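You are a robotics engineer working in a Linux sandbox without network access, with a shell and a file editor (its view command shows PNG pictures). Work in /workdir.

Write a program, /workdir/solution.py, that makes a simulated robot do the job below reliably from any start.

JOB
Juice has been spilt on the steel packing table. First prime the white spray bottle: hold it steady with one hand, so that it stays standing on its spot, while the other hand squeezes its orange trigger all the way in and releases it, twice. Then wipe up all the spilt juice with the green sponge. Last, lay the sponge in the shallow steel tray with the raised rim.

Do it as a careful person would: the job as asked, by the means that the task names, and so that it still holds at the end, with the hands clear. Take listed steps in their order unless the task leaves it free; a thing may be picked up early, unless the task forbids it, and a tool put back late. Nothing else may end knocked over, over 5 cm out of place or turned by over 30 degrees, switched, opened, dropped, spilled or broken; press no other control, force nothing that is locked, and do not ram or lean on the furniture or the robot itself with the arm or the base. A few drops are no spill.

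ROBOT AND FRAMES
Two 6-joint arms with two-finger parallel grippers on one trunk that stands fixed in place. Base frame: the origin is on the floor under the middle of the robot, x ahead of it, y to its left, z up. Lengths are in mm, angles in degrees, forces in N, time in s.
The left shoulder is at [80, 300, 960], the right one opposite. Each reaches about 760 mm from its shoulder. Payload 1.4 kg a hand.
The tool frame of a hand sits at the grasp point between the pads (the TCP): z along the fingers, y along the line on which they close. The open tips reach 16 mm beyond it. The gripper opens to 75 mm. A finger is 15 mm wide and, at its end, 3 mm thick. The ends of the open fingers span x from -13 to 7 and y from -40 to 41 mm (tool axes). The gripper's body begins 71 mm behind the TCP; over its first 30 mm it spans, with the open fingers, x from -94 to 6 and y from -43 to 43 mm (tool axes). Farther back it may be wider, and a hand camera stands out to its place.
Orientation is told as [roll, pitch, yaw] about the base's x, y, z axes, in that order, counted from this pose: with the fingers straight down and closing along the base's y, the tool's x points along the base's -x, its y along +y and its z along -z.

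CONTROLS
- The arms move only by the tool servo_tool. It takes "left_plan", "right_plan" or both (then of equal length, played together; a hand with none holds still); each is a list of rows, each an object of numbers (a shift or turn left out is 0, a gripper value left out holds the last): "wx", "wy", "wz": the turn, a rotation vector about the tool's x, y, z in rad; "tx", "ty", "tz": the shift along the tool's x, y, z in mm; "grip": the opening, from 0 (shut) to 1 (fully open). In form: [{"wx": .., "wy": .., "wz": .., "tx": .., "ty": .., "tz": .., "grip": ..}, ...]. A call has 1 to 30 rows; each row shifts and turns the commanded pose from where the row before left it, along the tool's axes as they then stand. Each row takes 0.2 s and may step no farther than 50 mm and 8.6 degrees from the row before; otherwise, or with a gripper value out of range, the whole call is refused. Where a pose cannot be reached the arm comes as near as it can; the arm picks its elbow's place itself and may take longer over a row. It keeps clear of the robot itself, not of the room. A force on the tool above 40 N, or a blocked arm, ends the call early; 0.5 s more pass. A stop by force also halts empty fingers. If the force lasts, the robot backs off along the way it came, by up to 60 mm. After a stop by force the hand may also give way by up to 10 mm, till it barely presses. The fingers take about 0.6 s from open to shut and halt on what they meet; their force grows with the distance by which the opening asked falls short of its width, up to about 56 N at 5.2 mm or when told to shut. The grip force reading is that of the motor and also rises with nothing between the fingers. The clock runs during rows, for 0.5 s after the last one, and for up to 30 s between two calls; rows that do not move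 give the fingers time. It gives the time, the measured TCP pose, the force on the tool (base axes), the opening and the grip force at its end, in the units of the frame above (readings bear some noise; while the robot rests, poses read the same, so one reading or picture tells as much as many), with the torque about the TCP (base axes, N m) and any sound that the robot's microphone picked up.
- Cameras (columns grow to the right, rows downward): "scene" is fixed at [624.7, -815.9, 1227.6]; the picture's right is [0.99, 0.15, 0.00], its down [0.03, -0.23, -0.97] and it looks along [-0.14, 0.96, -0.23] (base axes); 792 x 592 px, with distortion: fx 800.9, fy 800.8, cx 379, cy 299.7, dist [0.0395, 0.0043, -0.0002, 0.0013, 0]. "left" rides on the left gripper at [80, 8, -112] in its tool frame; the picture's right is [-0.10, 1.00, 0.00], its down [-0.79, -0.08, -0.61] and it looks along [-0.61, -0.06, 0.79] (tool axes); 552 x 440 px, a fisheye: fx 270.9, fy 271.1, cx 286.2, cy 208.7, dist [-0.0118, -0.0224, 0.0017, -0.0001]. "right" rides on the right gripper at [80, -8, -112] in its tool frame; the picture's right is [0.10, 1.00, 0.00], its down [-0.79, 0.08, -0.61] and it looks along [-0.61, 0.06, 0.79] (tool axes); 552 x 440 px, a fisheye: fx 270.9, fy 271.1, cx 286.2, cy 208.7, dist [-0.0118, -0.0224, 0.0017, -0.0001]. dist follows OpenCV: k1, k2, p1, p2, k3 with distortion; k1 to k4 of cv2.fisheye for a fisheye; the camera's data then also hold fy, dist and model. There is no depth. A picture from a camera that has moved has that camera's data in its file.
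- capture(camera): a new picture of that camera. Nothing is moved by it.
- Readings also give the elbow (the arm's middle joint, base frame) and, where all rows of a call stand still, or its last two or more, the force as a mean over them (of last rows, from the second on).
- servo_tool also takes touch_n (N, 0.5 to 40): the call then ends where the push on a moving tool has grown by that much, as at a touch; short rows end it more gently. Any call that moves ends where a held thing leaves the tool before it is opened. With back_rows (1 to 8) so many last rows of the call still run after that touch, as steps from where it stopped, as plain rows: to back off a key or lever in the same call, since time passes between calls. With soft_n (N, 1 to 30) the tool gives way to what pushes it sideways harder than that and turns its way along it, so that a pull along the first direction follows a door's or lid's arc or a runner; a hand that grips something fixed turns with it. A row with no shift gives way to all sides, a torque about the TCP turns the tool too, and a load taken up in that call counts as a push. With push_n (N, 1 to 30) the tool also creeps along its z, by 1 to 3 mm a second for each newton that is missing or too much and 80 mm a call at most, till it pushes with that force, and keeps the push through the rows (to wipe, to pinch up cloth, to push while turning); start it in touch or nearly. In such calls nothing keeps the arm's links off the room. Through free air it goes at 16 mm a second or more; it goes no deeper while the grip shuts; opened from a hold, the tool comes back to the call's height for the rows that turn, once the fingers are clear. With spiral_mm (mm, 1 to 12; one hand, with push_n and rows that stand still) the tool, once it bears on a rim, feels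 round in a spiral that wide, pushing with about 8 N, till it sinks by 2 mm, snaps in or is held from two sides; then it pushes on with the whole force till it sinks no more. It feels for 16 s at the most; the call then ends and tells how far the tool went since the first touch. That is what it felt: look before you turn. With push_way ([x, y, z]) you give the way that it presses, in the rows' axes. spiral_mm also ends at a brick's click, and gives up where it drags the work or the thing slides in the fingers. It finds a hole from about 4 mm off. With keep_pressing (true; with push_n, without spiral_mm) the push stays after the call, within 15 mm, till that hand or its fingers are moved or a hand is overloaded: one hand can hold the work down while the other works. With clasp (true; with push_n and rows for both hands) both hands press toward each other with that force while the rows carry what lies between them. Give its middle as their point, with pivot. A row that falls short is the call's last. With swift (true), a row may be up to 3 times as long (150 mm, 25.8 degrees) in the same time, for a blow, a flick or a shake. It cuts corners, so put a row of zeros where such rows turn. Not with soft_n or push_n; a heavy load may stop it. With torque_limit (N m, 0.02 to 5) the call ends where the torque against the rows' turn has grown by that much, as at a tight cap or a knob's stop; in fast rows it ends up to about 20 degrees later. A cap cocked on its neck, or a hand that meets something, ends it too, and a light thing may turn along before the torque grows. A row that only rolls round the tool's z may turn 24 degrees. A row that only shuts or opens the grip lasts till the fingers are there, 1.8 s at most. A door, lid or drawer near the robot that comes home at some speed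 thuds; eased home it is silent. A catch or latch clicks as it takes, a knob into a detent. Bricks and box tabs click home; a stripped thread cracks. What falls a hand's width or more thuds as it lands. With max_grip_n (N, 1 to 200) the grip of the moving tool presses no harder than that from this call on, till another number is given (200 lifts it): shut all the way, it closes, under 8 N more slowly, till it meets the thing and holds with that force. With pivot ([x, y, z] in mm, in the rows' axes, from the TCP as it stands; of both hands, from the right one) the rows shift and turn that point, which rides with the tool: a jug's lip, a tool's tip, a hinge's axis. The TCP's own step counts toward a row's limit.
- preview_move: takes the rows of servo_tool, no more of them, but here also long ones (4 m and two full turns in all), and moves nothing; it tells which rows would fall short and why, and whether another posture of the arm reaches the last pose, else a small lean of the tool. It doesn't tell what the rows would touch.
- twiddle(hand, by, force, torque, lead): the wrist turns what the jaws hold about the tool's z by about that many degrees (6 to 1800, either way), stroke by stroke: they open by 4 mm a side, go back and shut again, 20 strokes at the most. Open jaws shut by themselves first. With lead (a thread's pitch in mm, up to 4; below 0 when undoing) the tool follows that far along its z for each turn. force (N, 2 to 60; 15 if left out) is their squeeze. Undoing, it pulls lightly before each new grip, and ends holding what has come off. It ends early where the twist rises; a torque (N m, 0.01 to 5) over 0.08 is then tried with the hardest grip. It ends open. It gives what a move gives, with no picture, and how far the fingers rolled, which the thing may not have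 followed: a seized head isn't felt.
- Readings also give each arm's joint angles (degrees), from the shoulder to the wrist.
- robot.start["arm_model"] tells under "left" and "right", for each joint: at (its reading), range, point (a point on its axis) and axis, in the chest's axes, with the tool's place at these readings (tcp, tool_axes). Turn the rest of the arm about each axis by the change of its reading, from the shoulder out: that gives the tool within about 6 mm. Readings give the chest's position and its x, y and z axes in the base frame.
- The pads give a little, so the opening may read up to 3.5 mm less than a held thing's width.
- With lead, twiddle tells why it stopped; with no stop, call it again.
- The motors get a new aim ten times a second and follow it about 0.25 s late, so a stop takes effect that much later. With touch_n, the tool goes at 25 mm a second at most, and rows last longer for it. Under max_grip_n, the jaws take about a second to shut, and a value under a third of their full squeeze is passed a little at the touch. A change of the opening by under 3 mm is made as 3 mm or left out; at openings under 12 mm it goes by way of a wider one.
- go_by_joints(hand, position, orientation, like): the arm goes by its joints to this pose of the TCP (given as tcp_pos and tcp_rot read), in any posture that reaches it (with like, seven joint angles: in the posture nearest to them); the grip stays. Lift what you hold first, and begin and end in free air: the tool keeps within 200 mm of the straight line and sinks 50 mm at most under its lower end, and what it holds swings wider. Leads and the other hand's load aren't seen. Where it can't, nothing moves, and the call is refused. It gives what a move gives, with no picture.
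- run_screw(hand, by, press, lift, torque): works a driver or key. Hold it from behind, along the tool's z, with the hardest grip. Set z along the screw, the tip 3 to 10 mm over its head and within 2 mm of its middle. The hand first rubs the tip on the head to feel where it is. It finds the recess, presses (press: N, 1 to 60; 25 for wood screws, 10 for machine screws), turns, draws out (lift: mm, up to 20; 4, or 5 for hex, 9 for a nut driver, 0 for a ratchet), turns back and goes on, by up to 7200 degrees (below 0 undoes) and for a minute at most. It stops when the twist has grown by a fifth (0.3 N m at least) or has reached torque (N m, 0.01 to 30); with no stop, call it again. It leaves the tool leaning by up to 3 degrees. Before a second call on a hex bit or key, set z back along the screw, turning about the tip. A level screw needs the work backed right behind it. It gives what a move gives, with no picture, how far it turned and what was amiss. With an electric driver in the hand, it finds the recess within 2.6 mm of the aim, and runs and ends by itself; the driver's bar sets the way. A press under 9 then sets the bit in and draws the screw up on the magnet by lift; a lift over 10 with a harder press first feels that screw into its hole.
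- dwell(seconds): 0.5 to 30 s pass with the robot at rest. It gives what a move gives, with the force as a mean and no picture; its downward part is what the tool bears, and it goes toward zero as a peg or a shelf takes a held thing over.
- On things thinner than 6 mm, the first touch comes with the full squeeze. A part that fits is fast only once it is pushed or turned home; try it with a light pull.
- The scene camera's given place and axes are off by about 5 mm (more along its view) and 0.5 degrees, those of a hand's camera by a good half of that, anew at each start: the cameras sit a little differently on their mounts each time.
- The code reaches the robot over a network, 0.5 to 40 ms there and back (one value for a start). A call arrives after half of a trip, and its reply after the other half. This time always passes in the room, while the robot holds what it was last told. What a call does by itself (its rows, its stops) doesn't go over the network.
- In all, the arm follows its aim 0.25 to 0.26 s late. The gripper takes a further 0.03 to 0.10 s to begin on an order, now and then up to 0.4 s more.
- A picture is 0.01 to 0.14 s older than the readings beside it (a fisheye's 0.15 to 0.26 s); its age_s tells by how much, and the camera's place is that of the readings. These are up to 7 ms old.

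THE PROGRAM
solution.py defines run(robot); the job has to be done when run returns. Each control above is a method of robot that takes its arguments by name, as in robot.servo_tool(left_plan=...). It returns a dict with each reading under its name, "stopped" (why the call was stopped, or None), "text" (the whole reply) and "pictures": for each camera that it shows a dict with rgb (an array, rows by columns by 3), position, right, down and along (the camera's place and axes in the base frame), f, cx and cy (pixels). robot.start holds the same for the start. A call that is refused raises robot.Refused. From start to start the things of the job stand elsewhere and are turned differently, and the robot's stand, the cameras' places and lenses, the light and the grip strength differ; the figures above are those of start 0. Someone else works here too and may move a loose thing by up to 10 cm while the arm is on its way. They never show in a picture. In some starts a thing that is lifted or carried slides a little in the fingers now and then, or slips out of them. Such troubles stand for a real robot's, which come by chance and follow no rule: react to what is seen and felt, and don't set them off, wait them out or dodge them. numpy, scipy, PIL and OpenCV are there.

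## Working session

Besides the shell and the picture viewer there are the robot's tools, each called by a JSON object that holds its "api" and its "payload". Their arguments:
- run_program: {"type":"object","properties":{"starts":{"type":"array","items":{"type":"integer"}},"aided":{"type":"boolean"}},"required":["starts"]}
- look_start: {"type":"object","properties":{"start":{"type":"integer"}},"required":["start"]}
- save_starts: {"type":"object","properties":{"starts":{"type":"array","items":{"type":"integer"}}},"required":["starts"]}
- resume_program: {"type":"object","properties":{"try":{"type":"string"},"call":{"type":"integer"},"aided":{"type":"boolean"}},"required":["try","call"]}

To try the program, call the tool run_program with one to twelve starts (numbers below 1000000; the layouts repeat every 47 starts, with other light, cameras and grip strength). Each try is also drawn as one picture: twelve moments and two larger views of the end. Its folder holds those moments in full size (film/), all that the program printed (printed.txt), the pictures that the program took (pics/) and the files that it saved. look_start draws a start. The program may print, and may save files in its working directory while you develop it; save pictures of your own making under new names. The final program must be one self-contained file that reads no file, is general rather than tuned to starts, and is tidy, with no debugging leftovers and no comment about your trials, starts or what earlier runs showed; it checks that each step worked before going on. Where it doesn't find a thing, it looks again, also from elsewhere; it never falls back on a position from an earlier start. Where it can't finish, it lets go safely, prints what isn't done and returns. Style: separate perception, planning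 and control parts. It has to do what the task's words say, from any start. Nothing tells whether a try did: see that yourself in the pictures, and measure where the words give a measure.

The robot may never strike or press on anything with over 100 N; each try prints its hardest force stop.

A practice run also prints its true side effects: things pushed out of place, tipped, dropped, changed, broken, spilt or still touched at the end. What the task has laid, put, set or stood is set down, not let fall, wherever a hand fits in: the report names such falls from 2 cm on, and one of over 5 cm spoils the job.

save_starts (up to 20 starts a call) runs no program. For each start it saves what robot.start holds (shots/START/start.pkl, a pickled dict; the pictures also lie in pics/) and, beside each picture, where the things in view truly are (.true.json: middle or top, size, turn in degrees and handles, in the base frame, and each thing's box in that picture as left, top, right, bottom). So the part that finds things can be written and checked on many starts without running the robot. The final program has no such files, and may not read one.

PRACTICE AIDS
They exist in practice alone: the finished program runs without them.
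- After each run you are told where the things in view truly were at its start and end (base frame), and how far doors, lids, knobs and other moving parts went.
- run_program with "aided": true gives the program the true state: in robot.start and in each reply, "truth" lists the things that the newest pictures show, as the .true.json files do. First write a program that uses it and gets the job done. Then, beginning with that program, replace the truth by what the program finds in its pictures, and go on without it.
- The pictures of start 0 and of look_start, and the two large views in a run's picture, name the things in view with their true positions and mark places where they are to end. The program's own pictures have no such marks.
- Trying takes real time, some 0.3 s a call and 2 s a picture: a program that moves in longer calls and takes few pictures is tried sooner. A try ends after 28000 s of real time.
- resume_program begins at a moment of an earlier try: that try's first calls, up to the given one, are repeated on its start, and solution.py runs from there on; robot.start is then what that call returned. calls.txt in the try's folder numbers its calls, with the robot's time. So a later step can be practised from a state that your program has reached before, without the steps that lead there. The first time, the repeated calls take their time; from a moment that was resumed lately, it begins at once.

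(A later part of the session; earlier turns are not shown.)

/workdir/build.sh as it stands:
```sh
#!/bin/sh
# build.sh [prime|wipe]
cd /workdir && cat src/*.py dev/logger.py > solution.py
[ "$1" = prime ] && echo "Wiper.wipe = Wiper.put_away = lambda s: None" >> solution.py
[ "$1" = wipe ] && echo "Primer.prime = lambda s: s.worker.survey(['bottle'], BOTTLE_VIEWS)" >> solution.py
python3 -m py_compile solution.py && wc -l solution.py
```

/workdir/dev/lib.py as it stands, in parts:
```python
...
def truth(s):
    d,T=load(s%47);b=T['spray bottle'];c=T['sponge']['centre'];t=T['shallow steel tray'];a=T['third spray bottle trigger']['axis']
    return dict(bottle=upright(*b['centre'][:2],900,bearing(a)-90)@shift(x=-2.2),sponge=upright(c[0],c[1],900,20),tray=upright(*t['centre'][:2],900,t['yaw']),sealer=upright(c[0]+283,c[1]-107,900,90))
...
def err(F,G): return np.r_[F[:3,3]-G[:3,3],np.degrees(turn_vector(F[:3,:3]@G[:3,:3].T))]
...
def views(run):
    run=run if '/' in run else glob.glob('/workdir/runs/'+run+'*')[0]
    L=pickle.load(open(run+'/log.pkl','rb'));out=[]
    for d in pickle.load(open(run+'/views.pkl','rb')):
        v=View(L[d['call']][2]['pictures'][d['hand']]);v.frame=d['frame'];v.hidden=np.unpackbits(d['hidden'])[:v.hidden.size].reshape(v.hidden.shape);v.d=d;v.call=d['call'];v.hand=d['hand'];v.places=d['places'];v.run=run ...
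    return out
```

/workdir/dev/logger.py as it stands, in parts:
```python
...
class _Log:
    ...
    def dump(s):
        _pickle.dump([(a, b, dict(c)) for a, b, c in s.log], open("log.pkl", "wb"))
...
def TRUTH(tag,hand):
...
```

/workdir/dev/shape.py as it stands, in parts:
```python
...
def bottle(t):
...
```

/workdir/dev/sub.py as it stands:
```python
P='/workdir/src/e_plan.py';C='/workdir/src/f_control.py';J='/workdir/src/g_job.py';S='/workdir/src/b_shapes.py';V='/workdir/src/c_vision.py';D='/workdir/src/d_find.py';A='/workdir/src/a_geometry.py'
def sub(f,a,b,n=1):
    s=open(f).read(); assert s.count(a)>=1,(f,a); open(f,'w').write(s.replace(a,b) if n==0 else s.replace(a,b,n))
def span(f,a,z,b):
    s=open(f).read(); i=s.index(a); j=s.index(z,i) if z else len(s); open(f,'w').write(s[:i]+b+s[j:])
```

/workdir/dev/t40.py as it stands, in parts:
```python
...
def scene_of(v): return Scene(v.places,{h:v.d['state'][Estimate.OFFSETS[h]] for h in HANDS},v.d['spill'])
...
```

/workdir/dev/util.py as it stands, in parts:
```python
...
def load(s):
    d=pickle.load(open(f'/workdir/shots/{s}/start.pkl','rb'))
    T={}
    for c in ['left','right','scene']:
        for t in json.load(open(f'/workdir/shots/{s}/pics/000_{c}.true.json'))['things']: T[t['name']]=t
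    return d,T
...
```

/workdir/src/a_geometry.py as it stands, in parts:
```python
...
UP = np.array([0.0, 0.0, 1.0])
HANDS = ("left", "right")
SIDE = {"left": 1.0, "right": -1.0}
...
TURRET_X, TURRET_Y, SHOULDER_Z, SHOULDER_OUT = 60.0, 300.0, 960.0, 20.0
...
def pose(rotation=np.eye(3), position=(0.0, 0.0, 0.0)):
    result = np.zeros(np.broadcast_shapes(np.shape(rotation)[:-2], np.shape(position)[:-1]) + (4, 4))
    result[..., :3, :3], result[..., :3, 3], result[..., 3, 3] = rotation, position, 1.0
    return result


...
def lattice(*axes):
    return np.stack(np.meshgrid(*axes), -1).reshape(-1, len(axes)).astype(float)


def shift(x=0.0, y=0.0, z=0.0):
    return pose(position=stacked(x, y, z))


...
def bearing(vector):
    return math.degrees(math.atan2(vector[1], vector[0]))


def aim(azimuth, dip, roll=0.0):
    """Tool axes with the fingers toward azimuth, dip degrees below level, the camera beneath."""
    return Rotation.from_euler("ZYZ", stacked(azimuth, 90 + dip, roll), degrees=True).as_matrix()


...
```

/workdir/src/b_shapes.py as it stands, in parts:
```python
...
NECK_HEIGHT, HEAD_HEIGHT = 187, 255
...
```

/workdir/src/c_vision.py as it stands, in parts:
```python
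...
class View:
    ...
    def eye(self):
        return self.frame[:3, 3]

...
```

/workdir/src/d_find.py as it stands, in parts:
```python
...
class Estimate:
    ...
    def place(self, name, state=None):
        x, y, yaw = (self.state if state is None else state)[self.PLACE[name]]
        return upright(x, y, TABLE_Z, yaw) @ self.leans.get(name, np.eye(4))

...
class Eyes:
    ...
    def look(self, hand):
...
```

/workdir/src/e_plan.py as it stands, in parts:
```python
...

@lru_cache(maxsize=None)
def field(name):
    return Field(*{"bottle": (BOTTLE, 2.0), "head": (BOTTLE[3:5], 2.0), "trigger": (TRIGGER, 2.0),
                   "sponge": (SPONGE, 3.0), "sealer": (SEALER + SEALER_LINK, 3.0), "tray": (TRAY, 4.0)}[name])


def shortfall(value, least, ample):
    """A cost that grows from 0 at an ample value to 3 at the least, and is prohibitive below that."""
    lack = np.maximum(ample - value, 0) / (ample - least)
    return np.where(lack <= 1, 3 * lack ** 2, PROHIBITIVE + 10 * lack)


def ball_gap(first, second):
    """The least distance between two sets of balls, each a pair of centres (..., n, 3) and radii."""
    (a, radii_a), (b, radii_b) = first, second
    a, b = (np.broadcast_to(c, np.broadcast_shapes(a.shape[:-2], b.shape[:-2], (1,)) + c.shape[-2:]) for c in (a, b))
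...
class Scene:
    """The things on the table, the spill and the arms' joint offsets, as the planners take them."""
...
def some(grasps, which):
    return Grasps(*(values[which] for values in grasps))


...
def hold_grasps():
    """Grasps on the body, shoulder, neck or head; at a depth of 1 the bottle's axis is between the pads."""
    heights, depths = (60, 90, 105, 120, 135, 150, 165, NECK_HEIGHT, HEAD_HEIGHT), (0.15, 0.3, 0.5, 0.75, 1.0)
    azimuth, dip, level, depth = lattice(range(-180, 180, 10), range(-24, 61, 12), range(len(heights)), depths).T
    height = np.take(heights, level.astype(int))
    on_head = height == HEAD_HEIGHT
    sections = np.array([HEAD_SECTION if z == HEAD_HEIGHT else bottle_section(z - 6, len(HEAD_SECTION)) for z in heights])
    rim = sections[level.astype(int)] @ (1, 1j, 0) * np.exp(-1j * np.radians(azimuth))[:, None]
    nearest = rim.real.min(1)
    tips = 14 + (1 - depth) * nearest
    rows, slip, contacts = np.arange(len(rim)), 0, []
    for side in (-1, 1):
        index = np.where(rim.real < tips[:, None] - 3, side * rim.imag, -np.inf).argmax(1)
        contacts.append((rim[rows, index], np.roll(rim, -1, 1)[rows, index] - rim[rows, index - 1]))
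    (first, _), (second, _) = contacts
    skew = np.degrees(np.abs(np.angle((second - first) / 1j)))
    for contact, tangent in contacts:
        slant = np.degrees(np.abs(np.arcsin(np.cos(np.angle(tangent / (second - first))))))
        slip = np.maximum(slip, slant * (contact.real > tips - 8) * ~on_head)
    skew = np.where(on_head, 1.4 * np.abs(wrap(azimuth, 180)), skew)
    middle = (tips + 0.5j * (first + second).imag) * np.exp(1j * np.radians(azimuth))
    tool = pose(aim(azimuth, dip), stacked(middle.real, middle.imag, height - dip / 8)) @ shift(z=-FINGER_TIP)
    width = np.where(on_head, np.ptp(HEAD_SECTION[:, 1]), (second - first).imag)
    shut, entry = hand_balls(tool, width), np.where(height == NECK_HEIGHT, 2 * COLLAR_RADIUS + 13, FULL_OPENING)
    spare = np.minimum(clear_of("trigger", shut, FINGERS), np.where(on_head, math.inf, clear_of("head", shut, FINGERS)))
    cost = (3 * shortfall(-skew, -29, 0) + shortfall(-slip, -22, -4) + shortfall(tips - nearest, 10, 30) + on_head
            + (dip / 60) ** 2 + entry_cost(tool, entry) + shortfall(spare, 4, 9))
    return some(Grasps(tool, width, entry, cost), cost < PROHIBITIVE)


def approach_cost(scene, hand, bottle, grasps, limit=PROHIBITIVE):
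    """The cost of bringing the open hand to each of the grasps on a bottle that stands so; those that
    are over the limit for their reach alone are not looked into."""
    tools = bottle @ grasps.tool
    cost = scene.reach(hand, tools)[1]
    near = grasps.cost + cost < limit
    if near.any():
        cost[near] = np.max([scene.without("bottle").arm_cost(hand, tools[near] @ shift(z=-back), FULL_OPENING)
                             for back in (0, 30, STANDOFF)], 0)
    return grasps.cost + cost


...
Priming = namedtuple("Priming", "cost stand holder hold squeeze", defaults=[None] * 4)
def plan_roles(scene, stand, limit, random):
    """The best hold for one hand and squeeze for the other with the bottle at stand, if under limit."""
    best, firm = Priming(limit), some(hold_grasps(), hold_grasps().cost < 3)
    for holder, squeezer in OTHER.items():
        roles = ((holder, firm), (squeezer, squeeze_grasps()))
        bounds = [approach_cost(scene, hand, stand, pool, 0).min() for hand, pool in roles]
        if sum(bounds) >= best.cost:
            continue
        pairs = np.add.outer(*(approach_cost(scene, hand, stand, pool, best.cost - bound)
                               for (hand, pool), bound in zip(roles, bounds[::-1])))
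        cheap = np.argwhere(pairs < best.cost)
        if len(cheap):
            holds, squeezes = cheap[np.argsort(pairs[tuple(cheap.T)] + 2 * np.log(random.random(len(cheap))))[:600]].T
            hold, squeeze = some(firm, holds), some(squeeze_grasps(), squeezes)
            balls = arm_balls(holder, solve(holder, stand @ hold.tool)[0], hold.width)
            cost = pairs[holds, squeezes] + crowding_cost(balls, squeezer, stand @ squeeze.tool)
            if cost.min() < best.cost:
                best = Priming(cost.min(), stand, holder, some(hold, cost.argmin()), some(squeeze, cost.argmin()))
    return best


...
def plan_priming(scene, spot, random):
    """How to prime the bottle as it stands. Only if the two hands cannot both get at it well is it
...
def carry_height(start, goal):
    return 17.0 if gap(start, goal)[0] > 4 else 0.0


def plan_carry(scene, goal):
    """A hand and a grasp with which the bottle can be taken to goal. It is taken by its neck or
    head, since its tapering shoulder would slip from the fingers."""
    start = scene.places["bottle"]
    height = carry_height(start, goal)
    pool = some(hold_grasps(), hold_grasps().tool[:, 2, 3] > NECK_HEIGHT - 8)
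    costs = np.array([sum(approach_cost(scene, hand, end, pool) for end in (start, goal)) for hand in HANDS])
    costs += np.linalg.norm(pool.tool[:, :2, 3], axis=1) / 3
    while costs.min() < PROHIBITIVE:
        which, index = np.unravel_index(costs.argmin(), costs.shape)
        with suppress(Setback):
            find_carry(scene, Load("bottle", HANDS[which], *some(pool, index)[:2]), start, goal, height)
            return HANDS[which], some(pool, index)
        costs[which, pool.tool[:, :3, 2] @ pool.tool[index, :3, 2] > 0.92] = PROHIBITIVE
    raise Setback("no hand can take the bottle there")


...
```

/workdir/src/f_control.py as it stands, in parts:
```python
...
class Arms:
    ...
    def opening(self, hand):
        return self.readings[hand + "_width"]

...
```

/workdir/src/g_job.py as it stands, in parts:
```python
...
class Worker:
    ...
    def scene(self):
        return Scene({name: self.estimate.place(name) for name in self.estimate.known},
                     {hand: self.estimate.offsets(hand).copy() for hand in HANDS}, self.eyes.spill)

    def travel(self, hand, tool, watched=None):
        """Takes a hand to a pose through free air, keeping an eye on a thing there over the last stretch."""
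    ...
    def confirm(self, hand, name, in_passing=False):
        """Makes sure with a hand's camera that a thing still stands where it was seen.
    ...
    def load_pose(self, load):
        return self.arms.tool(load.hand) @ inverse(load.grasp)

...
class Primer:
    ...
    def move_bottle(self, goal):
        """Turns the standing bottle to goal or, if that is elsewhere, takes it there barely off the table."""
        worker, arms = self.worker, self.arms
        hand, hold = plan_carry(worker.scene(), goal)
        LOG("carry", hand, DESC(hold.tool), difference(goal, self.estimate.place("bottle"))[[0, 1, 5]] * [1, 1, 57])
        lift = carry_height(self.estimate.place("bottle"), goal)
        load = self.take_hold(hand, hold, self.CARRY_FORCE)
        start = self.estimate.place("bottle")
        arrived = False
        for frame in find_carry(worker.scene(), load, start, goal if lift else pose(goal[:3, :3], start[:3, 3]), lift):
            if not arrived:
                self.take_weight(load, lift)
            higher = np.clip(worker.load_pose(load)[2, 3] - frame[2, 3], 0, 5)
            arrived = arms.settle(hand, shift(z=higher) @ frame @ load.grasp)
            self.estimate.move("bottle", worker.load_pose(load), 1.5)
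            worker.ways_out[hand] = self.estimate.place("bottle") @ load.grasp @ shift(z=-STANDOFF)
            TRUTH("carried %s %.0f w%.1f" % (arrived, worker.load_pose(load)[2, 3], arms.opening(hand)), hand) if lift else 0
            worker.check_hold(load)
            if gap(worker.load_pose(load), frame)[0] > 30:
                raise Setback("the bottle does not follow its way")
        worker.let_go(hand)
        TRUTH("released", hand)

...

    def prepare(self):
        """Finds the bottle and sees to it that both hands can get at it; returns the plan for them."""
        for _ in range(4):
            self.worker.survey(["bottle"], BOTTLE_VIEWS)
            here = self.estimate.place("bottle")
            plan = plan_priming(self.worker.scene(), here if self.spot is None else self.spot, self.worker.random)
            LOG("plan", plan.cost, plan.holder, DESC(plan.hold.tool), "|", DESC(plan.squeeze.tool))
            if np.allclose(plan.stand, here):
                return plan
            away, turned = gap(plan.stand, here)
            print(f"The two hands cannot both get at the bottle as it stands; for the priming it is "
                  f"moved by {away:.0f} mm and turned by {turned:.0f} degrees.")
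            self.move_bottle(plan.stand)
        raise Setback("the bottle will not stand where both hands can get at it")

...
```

```bash
cd /workdir && cp -r src old/src_v5 && cd dev && export OMP_NUM_THREADS=1 OPENBLAS_NUM_THREADS=1; python3 - <<'E'
from sub import *
span(P,'@lru_cache(maxsize=None)\ndef hold_grasps','    height = np.take','''def bottle_grasps(azimuths, dips, heights):
    """Grasps on the body, shoulder, neck or head; at a depth of 1 the bottle's axis is between the pads."""
    azimuth, dip, level, depth = lattice(azimuths, dips, range(len(heights)), (0.15, 0.3, 0.5, 0.75, 1.0)).T
''')
sub(P,'''def approach_cost(''','''@lru_cache(maxsize=None)
def hold_grasps():
    """Firm grasps anywhere on the bottle."""
    heights = (60, 90, 105, 120, 135, 150, 165, NECK_HEIGHT, HEAD_HEIGHT)
    grasps = bottle_grasps(range(-180, 180, 10), range(-24, 61, 12), heights)
    return some(grasps, grasps.cost < 3)


@lru_cache(maxsize=None)
def carry_grasps():
    """Grasps on the neck or head, since the tapering shoulder would slip from the fingers."""
    return bottle_grasps(range(-180, 180, 5), (-24, -20, -16, -12, 0, 12, 24, 36), (NECK_HEIGHT, HEAD_HEIGHT))


def approach_cost(''')
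sub(P,'best, firm = Priming(limit), some(hold_grasps(), hold_grasps().cost < 3)','best, firm = Priming(limit), hold_grasps()')
span(P,'''    """A hand and a grasp with which the bottle''','    costs = np.array([sum(approach','''    """A hand and a grasp with which the bottle can be taken to goal."""
    start, pool = scene.places["bottle"], carry_grasps()
    height = carry_height(start, goal)
''')
E
cat > t43.py <<'E'
from t40 import *
pool=carry_grasps();print(len(pool.cost))
for s in (42,1,22,39,12,15,41):
    G=truth(s);o=[]
    for dx in (0,4,8,12,16):
      r=[]
      for sx in (-5,0,5):
        g=dict(G);g['bottle']=shift(x=dx)@G['bottle'];g['sealer']=shift(x=dx+sx)@G['sealer']
        S=Scene(g,{h:np.zeros(6) for h in HANDS},None);c=approach_cost(S,'left',g['bottle'],pool);r.append(int(c.min()))
      o.append(r)
    print(s,G['bottle'][:2,3].round(),o)
E
python3 t43.py
```

```text
1662
42 [819. 183.] [[5, 4, 3], [6, 5, 4], [111, 7, 5], [111, 111, 9], [114, 114, 114]]
1 [819. 216.] [[5, 4, 3], [6, 5, 4], [7, 6, 5], [9, 8, 7], [16, 11, 10]]
22 [817. 214.] [[8, 7, 6], [10, 9, 8], [12, 10, 9], [15, 14, 13], [111, 111, 111]]
39 [791. 265.] [[1, 1, 1], [1, 1, 1], [1, 1, 1], [1, 1, 1], [1, 1, 1]]
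12 [705. 204.] [[1, 1, 1], [1, 1, 1], [1, 1, 1], [1, 1, 1], [1, 1, 1]]
15 [822. 189.] [[3, 3, 3], [4, 4, 4], [5, 5, 5], [7, 6, 6], [9, 8, 7]]
41 [714. 261.] [[0, 0, 0], [0, 0, 0], [0, 0, 0], [0, 0, 0], [0, 0, 0]]
```

```bash
cd /workdir/dev && export OMP_NUM_THREADS=1 OPENBLAS_NUM_THREADS=1; cat > t44.py <<'E'
from t40 import *
pool=carry_grasps()
for run,s in (('026_start330',330),('020_start304',304),('021_start321',321)):
    V=views(run);G=truth(s)
    for v in V[4:16]:
        S=scene_of(v);c=approach_cost(S,'left',S.places['bottle'],pool)
        print(s,v.call,v.hand,int(np.linalg.norm(v.eye[:2]-G['bottle'][:2,3])),{n:err(S.places[n],G[n])[[0,1,5]].round().tolist() for n in('bottle','sealer')},int(c.min()))
E
python3 t44.py; cat ../src/c_vision.py | sed -n 1,200p
```

```text
330 11 left 587 {'bottle': [12.0, -7.0, -8.0], 'sealer': [5.0, -5.0, 0.0]} 9
330 12 right 703 {'bottle': [11.0, -7.0, -8.0], 'sealer': [5.0, -4.0, 0.0]} 8
330 15 left 336 {'bottle': [7.0, -6.0, -4.0], 'sealer': [4.0, -4.0, 0.0]} 6
330 17 left 259 {'bottle': [7.0, -5.0, -2.0], 'sealer': [4.0, -3.0, 0.0]} 6
330 19 left 206 {'bottle': [6.0, -5.0, -2.0], 'sealer': [4.0, -3.0, 0.0]} 6
330 21 left 167 {'bottle': [5.0, -5.0, -1.0], 'sealer': [3.0, -3.0, 0.0]} 6
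330 23 left 134 {'bottle': [4.0, -5.0, -1.0], 'sealer': [2.0, -3.0, 0.0]} 5
330 27 left 116 {'bottle': [4.0, -5.0, -1.0], 'sealer': [2.0, -2.0, 0.0]} 5
330 29 left 104 {'bottle': [3.0, -5.0, -0.0], 'sealer': [2.0, -2.0, 0.0]} 5
330 31 left 94 {'bottle': [4.0, -5.0, -0.0], 'sealer': [2.0, -2.0, 0.0]} 5
330 34 left 94 {'bottle': [4.0, -5.0, -0.0], 'sealer': [2.0, -2.0, 0.0]} 5
330 70 left 591 {'bottle': [-156.0, -49.0, 26.0], 'sealer': [3.0, -2.0, 0.0]} 0
304 13 left 174 {'bottle': [2.0, -1.0, -1.0], 'sealer': [4.0, 1.0, -0.0]} 7
304 16 left 138 {'bottle': [2.0, -1.0, -0.0], 'sealer': [4.0, 2.0, -0.0]} 7
304 20 left 120 {'bottle': [3.0, -1.0, -0.0], 'sealer': [5.0, 2.0, -0.0]} 8
304 25 left 109 {'bottle': [4.0, -1.0, 0.0], 'sealer': [5.0, 2.0, -0.0]} 9
304 32 left 98 {'bottle': [4.0, -1.0, 0.0], 'sealer': [5.0, 2.0, -0.0]} 9
304 37 left 98 {'bottle': [4.0, -1.0, 1.0], 'sealer': [5.0, 2.0, -0.0]} 9
304 79 left 590 {'bottle': [-143.0, -45.0, 16.0], 'sealer': [5.0, 2.0, -0.0]} 0
304 80 right 703 {'bottle': [-143.0, -45.0, 16.0], 'sealer': [5.0, 1.0, -0.0]} 0
304 83 right 366 {'bottle': [-140.0, -39.0, 7.0], 'sealer': [5.0, 1.0, 0.0]} 0
304 86 right 325 {'bottle': [-142.0, -40.0, 5.0], 'sealer': [4.0, 1.0, 0.0]} 0
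304 94 right 311 {'bottle': [-143.0, -41.0, 5.0], 'sealer': [4.0, 0.0, 0.0]} 0
304 97 right 297 {'bottle': [-144.0, -41.0, 5.0], 'sealer': [4.0, 0.0, 0.0]} 0
321 13 left 178 {'bottle': [-2.0, -2.0, -2.0], 'sealer': [2.0, -0.0, -0.0]} 1
321 15 left 137 {'bottle': [0.0, -3.0, -0.0], 'sealer': [4.0, -1.0, -0.0]} 1
321 18 left 114 {'bottle': [3.0, -3.0, -0.0], 'sealer': [6.0, -2.0, -0.0]} 1
321 22 left 102 {'bottle': [4.0, -3.0, -0.0], 'sealer': [7.0, -2.0, -0.0]} 1
321 30 left 86 {'bottle': [5.0, -3.0, -0.0], 'sealer': [8.0, -2.0, -0.0]} 1
321 35 left 89 {'bottle': [5.0, -4.0, -0.0], 'sealer': [8.0, -2.0, -0.0]} 1
321 82 left 563 {'bottle': [-137.0, -75.0, 44.0], 'sealer': [8.0, -2.0, -0.0]} 0
321 83 right 711 {'bottle': [-137.0, -75.0, 44.0], 'sealer': [8.0, -3.0, -0.0]} 0
321 86 left 285 {'bottle': [-105.0, -49.0, 48.0], 'sealer': [10.0, -3.0, -0.0]} 0
321 90 left 253 {'bottle': [-106.0, -49.0, 49.0], 'sealer': [9.0, -3.0, -0.0]} 0
321 95 left 233 {'bottle': [-106.0, -49.0, 48.0], 'sealer': [9.0, -3.0, -0.0]} 0
321 99 left 222 {'bottle': [-106.0, -49.0, 48.0], 'sealer': [9.0, -3.0, -0.0]} 0

# =============================================================================
# PERCEPTION
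# =============================================================================

class View:
    """One picture of a hand's fisheye camera, the camera's pose and what the robot hides in it."""

    def __init__(self, picture):
        self.rgb = np.ascontiguousarray(np.asarray(picture["rgb"])[..., :3])
        self.size = np.array(self.rgb.shape[1::-1])
        self.focal = np.array([picture["f"], picture["fy"]], float)
        self.centre = np.array([picture["cx"], picture["cy"]], float)
        self.lens = np.asarray(picture["dist"], float)[:4]
        axes = np.column_stack([picture["right"], picture["down"], picture["along"]])
        self.frame = pose(Rotation.from_matrix(axes).as_matrix(), picture["position"])
        rows, columns = np.indices(self.rgb.shape[:2])
        self.hidden = (np.hypot(columns - self.centre[0], rows - self.centre[1]) > 1.03 * self.focal[0]).astype(np.uint8)
        self.colours = colour_maps(self.rgb)

    @property
    def eye(self):
        return self.frame[:3, 3]

    def project(self, points):
        local = (np.asarray(points, float) - self.eye) @ self.frame[:3, :3]
        radius = np.hypot(local[..., 0], local[..., 1]) + 1e-9
        angle = np.minimum(np.arctan2(radius, local[..., 2]), 1.6)
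        bent = angle * np.polyval(np.r_[self.lens[::-1], 1.0], angle * angle)
        return local[..., :2] * (bent / radius)[..., None] * self.focal + self.centre

    def rays(self, pixels):
        flat = ((np.asarray(pixels, float) - self.centre) / self.focal).reshape(-1, 1, 2)
        flat = cv2.fisheye.undistortPoints(flat, np.eye(3), self.lens)
        return unit(np.column_stack([flat[:, 0], np.ones(len(flat))])) @ self.frame[:3, :3].T

    def on_level(self, pixels, z):
        """Where the pixels' rays meet the level plane at z; far away for rays that do not descend."""
        rays = self.rays(pixels)
        return self.eye + rays * ((z - self.eye[2]) / np.minimum(rays[:, 2], -1e-4))[:, None]

    def shows(self, pixels):
        return sample(self.hidden, pixels, cv2.INTER_NEAREST, outside=1) == 0

    def hide(self, centres, radii):
        """Marks the balls' images as hidden."""
        offsets = centres - self.eye
        distance = np.linalg.norm(offsets, axis=1)
        ahead = (offsets @ self.frame[:3, 2] > 0.3 * distance) & (distance > radii + 40)
        if not ahead.any():
            return
        first = unit(np.cross(offsets[ahead], self.frame[:3, 0]))
        second = unit(np.cross(offsets[ahead], first))
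        ring = oval(0, 1, 1, count=12)
        rims = ring[:, 0, None] * first[:, None] + ring[:, 1, None] * second[:, None]
        for rim in self.project(centres[ahead, None] + radii[ahead, None, None] * rims):
            cv2.fillPoly(self.hidden, [rim.round().astype(np.int32)], 1)


def sample(image, pixels, how=cv2.INTER_LINEAR, outside=None):
    """The image's values at pixels (..., 2)."""
    pixels = np.asarray(pixels, np.float32)
    if pixels.size == 0:
        return np.zeros(pixels.shape[:-1] + image.shape[2:], image.dtype)
    grid = np.ascontiguousarray(pixels.reshape((-1,) + pixels.shape[-2:]))
    border = cv2.BORDER_REPLICATE if outside is None else cv2.BORDER_CONSTANT
    values = cv2.remap(image, grid, None, how, borderMode=border, borderValue=outside or 0)
    return values.reshape(pixels.shape[:-1] + image.shape[2:])


def colour_maps(rgb):
    """How much each pixel has of each named colour, with the camera's cast taken out."""
    image = cv2.GaussianBlur(rgb.astype(np.float32), (0, 0), 0.7)
    top, bottom = image.max(2), image.min(2)
    grey = (top > 50) & (top < 240) & (top - bottom < 0.3 * top)
    if grey.sum() > 500:
        shares = image[grey] / image[grey].mean(1, keepdims=True)
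        image /= np.median(shares, axis=0)
    red, green, blue = np.moveaxis(image, -1, 0)
    light = image.mean(2)
    return {"orange": (2 * red - 1.5 * green - 0.5 * blue) / (red + 60),
            "green": (2 * green - 1.4 * red - 0.6 * blue) / (green + 30) - np.maximum(blue - green, 0) / 15,
            "blue": (blue - red) / (blue + 30) - np.maximum(green - blue, 0) / 40,
            "yellow": np.log(red + 40) - 0.5 * np.log(blue + 40),
            "white": np.log(blue + 40),
            "dark": -0.6 * np.log(image.max(2) + 40),
            "light": np.log(light + 20),
            "any": np.log(image + 40)}


# ----- the room's straight edges tell how a camera is truly turned -----

def straight_edges(view):
    """Straight edges in a picture, as the rays through their two ends."""
    focal, half = 0.9 * view.focal[0], (0.75 * view.size).astype(int)
    x, y = np.meshgrid(np.arange(-half[0], half[0]), np.arange(-half[1], half[1]))
    pixels = view.project(apply(view.frame, np.dstack([x, y, np.full(x.shape, focal)])))
    grey = cv2.createCLAHE(2.0, (4, 4)).apply(cv2.cvtColor(view.rgb, cv2.COLOR_RGB2GRAY))
    found = cv2.createLineSegmentDetector().detect(sample(grey, pixels))[0]
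    if found is None:
        return np.zeros((0, 2, 3))
    ends = found.reshape(-1, 2, 2) - half
    ends = unit(np.dstack([ends, np.full(ends.shape[:2], focal)])) @ view.frame[:3, :3].T
    along = ends[:, :1] + np.linspace(0.05, 0.95, 7)[:, None] * (ends[:, 1:] - ends[:, :1])
    seen = view.shows(view.project(view.eye + along)).mean(1) > 0.7
    return ends[seen & (np.linalg.norm(ends[:, 0] - ends[:, 1], axis=1) * view.focal[0] > 12)]


def square_up(view, doubt):
    """The turn (a rotation vector) that lines the picture's edges up with the room's axes, and its
    information matrix. doubt is how far off the camera may be about each axis, in degrees."""
    ends = straight_edges(view)
    if len(ends) < 8:
        return np.zeros(3), np.zeros((3, 3))
    length = np.linalg.norm(ends[:, 0] - ends[:, 1], axis=1) * view.focal[0]
    normal, middle = unit(np.cross(ends[:, 0], ends[:, 1])), unit(ends.sum(1))
    noise = np.hypot(0.003, 0.45 / length)[:, None]
    prior = np.diag(1 / np.radians(np.broadcast_to(doubt, 3)) ** 2)

    def misfit(axes):
        lever = np.sqrt(np.maximum(1 - (middle @ axes) ** 2, 0.05))
        return normal @ axes / lever, lever

    steps = [np.radians(np.linspace(-2, 2, 15) * d) for d in np.broadcast_to(doubt, 3)]
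    tries = np.stack(np.meshgrid(*steps), -1).reshape(-1, 3)
    error = np.abs(misfit(turn(-tries))[0]).min(-1)
    support = np.exp(-0.5 * error ** 2 / (noise[:, 0] ** 2 + 0.012 ** 2)) @ np.sqrt(length / 30)
    vector = tries[np.argmax(support - 0.5 * (tries @ prior * tries).sum(1))]
    information = np.zeros((3, 3))
    for slack in (0.012, 0.008, 0.005, 0.003, 0.0, 0.0, 0.0):
        axes = turn(-vector)
        error, lever = misfit(axes)
        weight = np.exp(-0.5 * error ** 2 / (4 * noise ** 2 + slack ** 2)) / noise ** 2
        weight *= np.abs(error) <= np.abs(error).min(1, keepdims=True)
        slope = np.cross(normal[:, None], axes.T[None]) / lever[..., None]
        information = np.einsum("ea,eai,eaj->ij", weight, slope, slope)
        pull = np.einsum("ea,eai->i", weight * error, slope) + prior @ vector
        vector = vector - np.linalg.solve(information + prior, pull)
    return vector, information


# ----- fitting a shape's outline to the pictures -----

def outline(parts, eye, spacing, screens=()):
    """Points on the visible outlines of the parts as seen from eye, the outward direction at each
    and the index of its part. Screens are further parts that may hide them."""
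    points, outward, owner = [], [], []
    for index, part in enumerate(parts):
        sight = unit(part.corners.mean(0) - eye)
        first = unit(np.cross(sight, (0.1, 0.2, 1.0)))
        rays = part.corners - eye
        flat = rays @ np.column_stack([first, np.cross(sight, first)]) / np.maximum(rays @ sight, 1.0)[:, None]
        ring = part.corners[cv2.convexHull(flat.astype(np.float32) * 1000, returnPoints=False)[:, 0]]
        edges = np.roll(ring, -1, 0) - ring
        normals = np.cross(edges, unit(ring - eye))
        ends = np.r_[0, np.cumsum(np.linalg.norm(normals, axis=1))]
        marks = np.arange(spacing / 2, ends[-1], spacing)
        edge = np.searchsorted(ends, marks) - 1
        points.append(ring[edge] + edges[edge] * ((marks - ends[edge]) / np.diff(ends)[edge])[:, None])
        side = np.sign(((points[-1] - part.corners.mean(0)) * normals[edge]).sum(1))
        outward.append(unit(normals[edge]) * side[:, None])
        owner.append(np.full(len(marks), index))
    points, outward, owner = np.vstack(points), np.vstack(outward), np.concatenate(owner)
    colours = np.array([part.colour for part in parts])[owner]
    keep = np.ones(len(points), bool)
    for index, part in enumerate(parts):
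        covered = part.entry(eye, points - outward - eye) < 0.995
        merged = np.isfinite(part.entry(eye, points + 1.5 * outward - eye)) & (
            (colours == part.colour) | (colours == "white"))
        keep &= (owner == index) | ~(covered | merged)
    for screen, frame in screens:
        origin = apply(frame, eye)
        keep &= screen.entry(origin, apply(frame, points) - origin) > 1
    return points[keep], outward[keep], owner[keep]


def contrast(view, colours, inner, outer):
    """How clearly the picture changes from pixels inner to pixels outer (outline points, n, 2). A loss of
    the outline's own colour counts in full, any other change in part."""
    own = np.zeros(inner.shape[:2], np.float32)
    for colour in np.unique(colours):
        which = colours == colour
        own[which] = sample(view.colours[colour], inner[which]) - sample(view.colours[colour], outer[which])
    change = np.abs(sample(view.colours["any"], inner) - sample(view.colours["any"], outer)).max(-1)
    return np.maximum(own, np.minimum(0.4 * change, 0.12))


def nearest_edges(view, pixels, normals, colours, reach):
    """For each outline point, how far along its normal its colour ends, and how sharply."""
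    steps = np.arange(-reach, reach + 0.01, 0.5)
    lines = pixels[:, None] + steps[:, None] * normals[:, None]
    drop = contrast(view, colours, lines - normals[:, None], lines + normals[:, None]) * view.shows(lines)
    peak = (drop[:, 1:-1] >= drop[:, :-2]) & (drop[:, 1:-1] > drop[:, 2:])
    merit = np.where(peak, np.minimum(drop[:, 1:-1], 0.3) * np.exp(-0.8 * (steps[1:-1] / reach) ** 2), 0)
    row, best = np.arange(len(drop)), merit.argmax(1) + 1
    before, at, after = drop[row, best - 1], drop[row, best], drop[row, best + 1]
    offset = steps[best] + np.clip(0.25 * (before - after) / np.minimum(before - 2 * at + after, -1e-6), -0.5, 0.5)
    return offset, np.where(merit.max(1) > 0, at, 0)
```

```bash
cd /workdir/dev && sed -n 200,266p ../src/c_vision.py; python3 - <<'E'
from sub import *
sub(J,'''            TRUTH("carried %s %.0f w%.1f" % (arrived, worker.load_pose(load)[2, 3], arms.opening(hand)), hand) if lift else 0
''','''            INHAND(worker, load) if lift else 0
''')
sub(J,'''    def prepare(self):
''','''    def look_closer(self):
        """Looks at the bottle from nearby, with the hand on its side."""
        bottle = self.estimate.place("bottle")[:3, 3]
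        hand = HANDS[int(bottle[1] < 0)]
        axes = aim(bearing(bottle[:2] - (TURRET_X, SIDE[hand] * TURRET_Y)), 10)
        self.worker.travel(hand, pose(axes, bottle + 230 * UP) @ shift(z=-170))
        self.worker.confirm(hand, "bottle")

    def prepare(self):
''')
sub(J,'''            plan = plan_priming(self.worker.scene(), here if self.spot is None else self.spot, self.worker.random)
''','''            try:
                plan = plan_priming(self.worker.scene(), here if self.spot is None else self.spot, self.worker.random)
            except Setback:
                self.look_closer()
                raise
''')
open('logger.py','a').write('''_HELD=[]
def INHAND(worker,load):
    v=worker.eyes.look(load.hand);r=_LOG.log[-1][2];T={t['name']:t for t in r.get("truth",[])}
    _HELD.append(dict(call=len(_LOG.log)-1,expected=worker.load_pose(load),grasp=load.grasp,truth=T.get('spray bottle'),F=worker.arms.readings[load.hand+'_ft_force'],w=worker.arms.opening(load.hand)-load.opening))
    _pickle.dump(_HELD,open("held.pkl","wb"))
''')
E
cd .. && ./build.sh prime
```

```text
class Sighting:
    """A shape fitted to a picture: its pose, that pose's covariance, and for each of its parts how
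    many outline points the picture shows and how many of them lie on an edge."""

    def __init__(self, frame, covariance, shown, matched):
        self.frame, self.covariance, self.shown, self.matched = frame, covariance, shown, matched

    def share(self, parts=slice(None), least=20):
        return self.matched[parts].sum() / max(self.shown[parts].sum(), least)


def doubt_about(view, frame, thing=(20, 20, 0, 0, 0, 15), camera=(5, 0.3)):
    """The covariance of a thing's pose as seen from a camera, if the thing may be off so far along and
    about the base's axes, and the camera so far in place and turn (mm, degrees)."""
    lever = np.eye(6)
    lever[:3, 3:] = np.cross(np.eye(3), frame[:3, 3] - view.eye).T
    camera = np.repeat([camera[0], math.radians(camera[1])], 3)
    return lever * camera ** 2 @ lever.T + np.diag(np.r_[thing[:3], np.radians(thing[3:])] ** 2)


def fit(view, parts, guess, doubt, reaches=(8, 6, 4, 3, 2, 2), screens=()):
    """Lays a shape's outline on the edges of a picture, from a guess with the covariance doubt.
    Screens are pairs of a part and its pose that may hide the shape."""
    colours = np.array([part.colour for part in parts])
    names = np.unique(colours)
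    prior = np.eye(6 + len(names)) / 0.4 ** 2
    prior[:6, :6] = np.linalg.inv(doubt)
    state = np.zeros(len(prior))
    for reach in reaches:
        frame = nudged(guess, state[:6])
        eye = apply(inverse(frame), view.eye)
        spacing = np.clip(2.5 * np.linalg.norm(eye - parts[-1].corners[0]) / view.focal[0], 1.5, 5.0)
        points, outward, owner = outline(parts, eye, spacing, [(s, inverse(f) @ frame) for s, f in screens])
        points, outward = apply(frame, points), outward @ frame[:3, :3].T
        seen = view.shows(view.project(points))
        points, outward, owner = points[seen], outward[seen], owner[seen]
        pixels = view.project(points)
        tangent = unit(view.project(points + 0.1 * np.cross(outward, unit(points - view.eye))) - pixels)
        normals = unit(view.project(points + 0.1 * outward) - pixels)
        normals = unit(normals - tangent * (normals * tangent).sum(1, keepdims=True))
        offset, sharpness = nearest_edges(view, pixels, normals, colours[owner], reach)
        rate = np.column_stack([((view.project(points + 0.1 * axis) - pixels) * normals).sum(1) * 10
                                for axis in np.eye(3)])
        swell = (colours[owner][:, None] == names).astype(float)
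        slope = np.hstack([rate, np.cross(points - frame[:3, 3], rate), swell])
        error, weight = offset - swell @ state[6:], np.clip((sharpness - 0.02) / 0.06, 0, 1)
        step = np.zeros(len(state))
        for scale in (reach, 0.5 * reach, 0.3 * reach, 0.3 * reach):
            trust = 0.5 * weight / (1 + ((error - slope @ step) / max(scale, 0.8)) ** 2) ** 2
            information = slope.T * trust @ slope + prior
            step = np.linalg.solve(information, slope.T @ (trust * error) - prior @ state)
        state += step
    close = np.abs(error - slope @ step) < np.maximum(0.8 * np.linalg.norm(rate, axis=1), 1.0)
    matched = np.bincount(owner, weight * close, len(parts))
    return Sighting(nudged(guess, state[:6]), np.linalg.inv(information)[:6, :6],
                    np.bincount(owner, minlength=len(parts)), matched)


def camera_mount(picture, tool):
    """The camera's pose on its hand, from the look of the open fingers, and how well they fit."""
    view = View(picture)
    view.frame = inverse(tool) @ view.frame
    view.hidden[round(view.centre[1] + 0.17 * view.focal[1]):] = 1
    doubt = doubt_about(view, pose(), np.zeros(6), (2.5, 0.3))
    fingers = fit(view, OPEN_FINGERS, pose(), doubt, (16, 12, 8, 6, 4, 3, 2))
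    return inverse(fingers.frame) @ view.frame, fingers.share()
2067 solution.py
```

{"api": "run_program", "payload": {"starts": [323,324,308,330,312], "aided": true}}

```text
start 323: the program ran to its end; ended at 291 s after 238 calls; force stops 0; side effects: none; picture: runs/027_start323/film.png
truly, at the start (base frame, mm): spray bottle middle [712.0, 262.0, 1035.0], turned -27.0 degrees; third spray bottle trigger middle [679.0, 279.0, 1125.0], turned to -0.0 degrees (shut 0.0, open 20.0); sponge middle [480.0, 180.0, 915.0]; shallow steel tray middle [569.0, -125.0, 911.0], turned 171.0 degrees; label scale print button middle [542.0, -438.0, 919.0], slid to -0.0 (shut 0.0, open 3.0); label scale tare button middle [542.0, -472.0, 919.0], slid to -0.0 (shut 0.0, open 3.0); label scale middle [652.0, -380.0, 909.0], turned -90.0 degrees; label scale pan middle [676.0, -380.0, 929.0], slid to 0.2 (shut 0.0, open 9.0); rye loaf middle [485.0, -650.0, 937.0], turned 20.0 degrees
truly, at the end (base frame, mm): spray bottle middle [699.0, 266.0, 1035.0], turned -29.0 degrees; third spray bottle trigger middle [666.0, 284.0, 1125.0], turned to -0.0 degrees (shut 0.0, open 20.0); sponge middle [480.0, 180.0, 915.0]; shallow steel tray middle [569.0, -125.0, 911.0], turned 171.0 degrees
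truly, parts that move: third spray bottle trigger turns from 0 (shut) to 20 (open) degrees: -0 at the start, -0 to 20 on the way, -0 at the end; label scale print button slides from 0 (shut) to 3 (open) mm: -0 at the start, -0 to -0 on the way, -0 at the end; label scale tare button slides from 0 (shut) to 3 (open) mm: -0 at the start, -0 to -0 on the way, -0 at the end; label scale pan slides from 0 (shut) to 9 (open) mm: 0.2 at the start, 0.2 to 0.2 on the way, 0.2 at the end; bag sealer bar turns from 0 (shut) to 22 (open) degrees: 22 at the start, 22 to 22 on the way, 22 at the end; stopcock turns from 90 (shut) to 0 (open) degrees: 0 at the start, 0 to 0 on the way, 0 at the end
The two hands cannot both get at the bottle as it stands; for the priming it is moved by 117 mm and turned by 0 degrees.
Done.
cpu 63.9 calls 239

start 324: the program ran to its end; ended at 341 s after 294 calls; force stops 0; side effects: none; picture: runs/027_start324/film.png
truly, at the start (base frame, mm): spray bottle middle [821.0, 183.0, 1035.0], turned 179.0 degrees; third spray bottle trigger middle [857.0, 182.0, 1125.0], turned to -0.0 degrees (shut 0.0, open 20.0); sponge middle [480.0, 130.0, 915.0]; shallow steel tray middle [618.0, -201.0, 911.0], turned -2.0 degrees; label scale print button middle [596.0, -488.0, 919.0], slid to -0.0 (shut 0.0, open 3.0); label scale tare button middle [596.0, -522.0, 919.0], slid to -0.0 (shut 0.0, open 3.0); label scale middle [706.0, -430.0, 909.0], turned -90.0 degrees; label scale pan middle [730.0, -430.0, 929.0], slid to 0.2 (shut 0.0, open 9.0)
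truly, at the end (base frame, mm): spray bottle middle [808.0, 180.0, 1035.0], turned -180.0 degrees; third spray bottle trigger middle [845.0, 181.0, 1125.0], turned to -0.0 degrees (shut 0.0, open 20.0); sponge middle [480.0, 130.0, 915.0]; shallow steel tray middle [618.0, -201.0, 911.0], turned -2.0 degrees
truly, parts that move: third spray bottle trigger turns from 0 (shut) to 20 (open) degrees: -0 at the start, -0 to 20 on the way, -0 at the end; label scale print button slides from 0 (shut) to 3 (open) mm: -0 at the start, -0 to -0 on the way, -0 at the end; label scale tare button slides from 0 (shut) to 3 (open) mm: -0 at the start, -0 to -0 on the way, -0 at the end; label scale pan slides from 0 (shut) to 9 (open) mm: 0.2 at the start, 0.2 to 0.2 on the way, 0.2 at the end; bag sealer bar turns from 0 (shut) to 22 (open) degrees: 22 at the start, 22 to 22 on the way, 22 at the end; stopcock turns from 90 (shut) to 0 (open) degrees: 0 at the start, 0 to 0 on the way, 0 at the end
The two hands cannot both get at the bottle as it stands; for the priming it is moved by 165 mm and turned by 30 degrees.
Done.
cpu 58.3 calls 295

start 308: the program ran to its end; ended at 295 s after 228 calls; force stops 0; side effects: none; picture: runs/027_start308/film.png
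truly, at the start (base frame, mm): spray bottle middle [753.0, 169.0, 1035.0], turned -105.0 degrees; third spray bottle trigger middle [762.0, 205.0, 1125.0], turned to -0.0 degrees (shut 0.0, open 20.0); sponge middle [530.0, 130.0, 915.0]; shallow steel tray middle [564.0, -195.0, 911.0], turned 86.0 degrees; label scale print button middle [582.0, -488.0, 919.0], slid to -0.0 (shut 0.0, open 3.0); label scale tare button middle [582.0, -522.0, 919.0], slid to -0.0 (shut 0.0, open 3.0); label scale middle [692.0, -430.0, 909.0], turned -90.0 degrees; label scale pan middle [716.0, -430.0, 929.0], slid to 0.2 (shut 0.0, open 9.0); rye loaf middle [525.0, -700.0, 937.0], turned 20.0 degrees
truly, at the end (base frame, mm): spray bottle middle [750.0, 172.0, 1035.0], turned -102.0 degrees; third spray bottle trigger middle [758.0, 208.0, 1125.0], turned to -0.0 degrees (shut 0.0, open 20.0); sponge middle [530.0, 130.0, 915.0]; shallow steel tray middle [564.0, -195.0, 911.0], turned 86.0 degrees
truly, parts that move: third spray bottle trigger turns from 0 (shut) to 20 (open) degrees: -0 at the start, -0 to 20 on the way, -0 at the end; label scale print button slides from 0 (shut) to 3 (open) mm: -0 at the start, -0 to -0 on the way, -0 at the end; label scale tare button slides from 0 (shut) to 3 (open) mm: -0 at the start, -0 to -0 on the way, -0 at the end; label scale pan slides from 0 (shut) to 9 (open) mm: 0.2 at the start, 0.2 to 0.2 on the way, 0.2 at the end; bag sealer bar turns from 0 (shut) to 22 (open) degrees: 22 at the start, 22 to 22 on the way, 22 at the end; stopcock turns from 90 (shut) to 0 (open) degrees: 0 at the start, 0 to 0 on the way, 0 at the end
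The two hands cannot both get at the bottle as it stands; for the priming it is moved by 43 mm and turned by 45 degrees.
Done.
cpu 56.1 calls 229

start 330: the program ran to its end; ended at 463 s after 376 calls; force stops 0; side effects: none; picture: runs/027_start330/film.png
truly, at the start (base frame, mm): spray bottle middle [821.0, 216.0, 1035.0], turned -172.0 degrees; third spray bottle trigger middle [858.0, 222.0, 1125.0], turned to -0.0 degrees (shut 0.0, open 20.0); sponge middle [480.0, 130.0, 915.0]; shallow steel tray middle [549.0, -190.0, 911.0], turned 176.0 degrees; label scale print button middle [606.0, -488.0, 919.0], slid to -0.0 (shut 0.0, open 3.0); label scale tare button middle [606.0, -522.0, 919.0], slid to -0.0 (shut 0.0, open 3.0); label scale middle [716.0, -430.0, 909.0], turned -90.0 degrees
truly, at the end (base frame, mm): spray bottle middle [819.0, 217.0, 1035.0], turned -177.0 degrees; third spray bottle trigger middle [855.0, 219.0, 1125.0], turned to -0.0 degrees (shut 0.0, open 20.0); sponge middle [480.0, 130.0, 915.0]; shallow steel tray middle [549.0, -190.0, 911.0], turned 176.0 degrees
truly, parts that move: third spray bottle trigger turns from 0 (shut) to 20 (open) degrees: -0 at the start, -0 to 20 on the way, -0 at the end; label scale print button slides from 0 (shut) to 3 (open) mm: -0 at the start, -0 to -0 on the way, -0 at the end; label scale tare button slides from 0 (shut) to 3 (open) mm: -0 at the start, -0 to -0 on the way, -0 at the end; bag sealer bar turns from 0 (shut) to 22 (open) degrees: 22 at the start, 22 to 22 on the way, 22 at the end; stopcock turns from 90 (shut) to 0 (open) degrees: 0 at the start, 0 to 0 on the way, 0 at the end
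The two hands cannot both get at the bottle as it stands; for the priming it is moved by 148 mm and turned by 30 degrees.
priming the bottle: the bottle is not in the hand
The two hands cannot both get at the bottle as it stands; for the priming it is moved by 120 mm and turned by 35 degrees.
The two hands cannot both get at the bottle as it stands; for the priming it is moved by 48 mm and turned by 2 degrees.
Done.
cpu 88.3 calls 377

start 312: the program ran to its end; ended at 302 s after 229 calls; force stops 0; side effects: none; picture: runs/027_start312/film.png
truly, at the start (base frame, mm): spray bottle middle [748.0, 112.0, 1035.0], turned 73.0 degrees; third spray bottle trigger middle [737.0, 77.0, 1125.0], turned to -0.0 degrees (shut 0.0, open 20.0); sponge middle [530.0, 180.0, 915.0]; shallow steel tray middle [667.0, -137.0, 911.0], turned -7.0 degrees; label scale print button middle [617.0, -468.0, 919.0], slid to -0.0 (shut 0.0, open 3.0); label scale tare button middle [617.0, -502.0, 919.0], slid to -0.0 (shut 0.0, open 3.0); label scale middle [727.0, -410.0, 909.0], turned -90.0 degrees; label scale pan middle [751.0, -410.0, 929.0], slid to 0.2 (shut 0.0, open 9.0); rye loaf middle [560.0, -680.0, 937.0], turned 20.0 degrees
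truly, at the end (base frame, mm): spray bottle middle [749.0, 113.0, 1035.0], turned 72.0 degrees; third spray bottle trigger middle [738.0, 78.0, 1125.0], turned to -0.0 degrees (shut 0.0, open 20.0); sponge middle [530.0, 180.0, 915.0]; shallow steel tray middle [667.0, -137.0, 911.0], turned -7.0 degrees
truly, parts that move: third spray bottle trigger turns from 0 (shut) to 20 (open) degrees: -0 at the start, -0 to 20 on the way, -0 at the end; label scale print button slides from 0 (shut) to 3 (open) mm: -0 at the start, -0 to -0 on the way, -0 at the end; label scale tare button slides from 0 (shut) to 3 (open) mm: -0 at the start, -0 to -0 on the way, -0 at the end; label scale pan slides from 0 (shut) to 9 (open) mm: 0.2 at the start, 0.2 to 0.2 on the way, 0.2 at the end; bag sealer bar turns from 0 (shut) to 22 (open) degrees: 22 at the start, 22 to 22 on the way, 22 at the end; stopcock turns from 90 (shut) to 0 (open) degrees: 0 at the start, 0 to 0 on the way, 0 at the end
The two hands cannot both get at the bottle as it stands; for the priming it is moved by 24 mm and turned by 45 degrees.
Done.
cpu 63.7 calls 230
```

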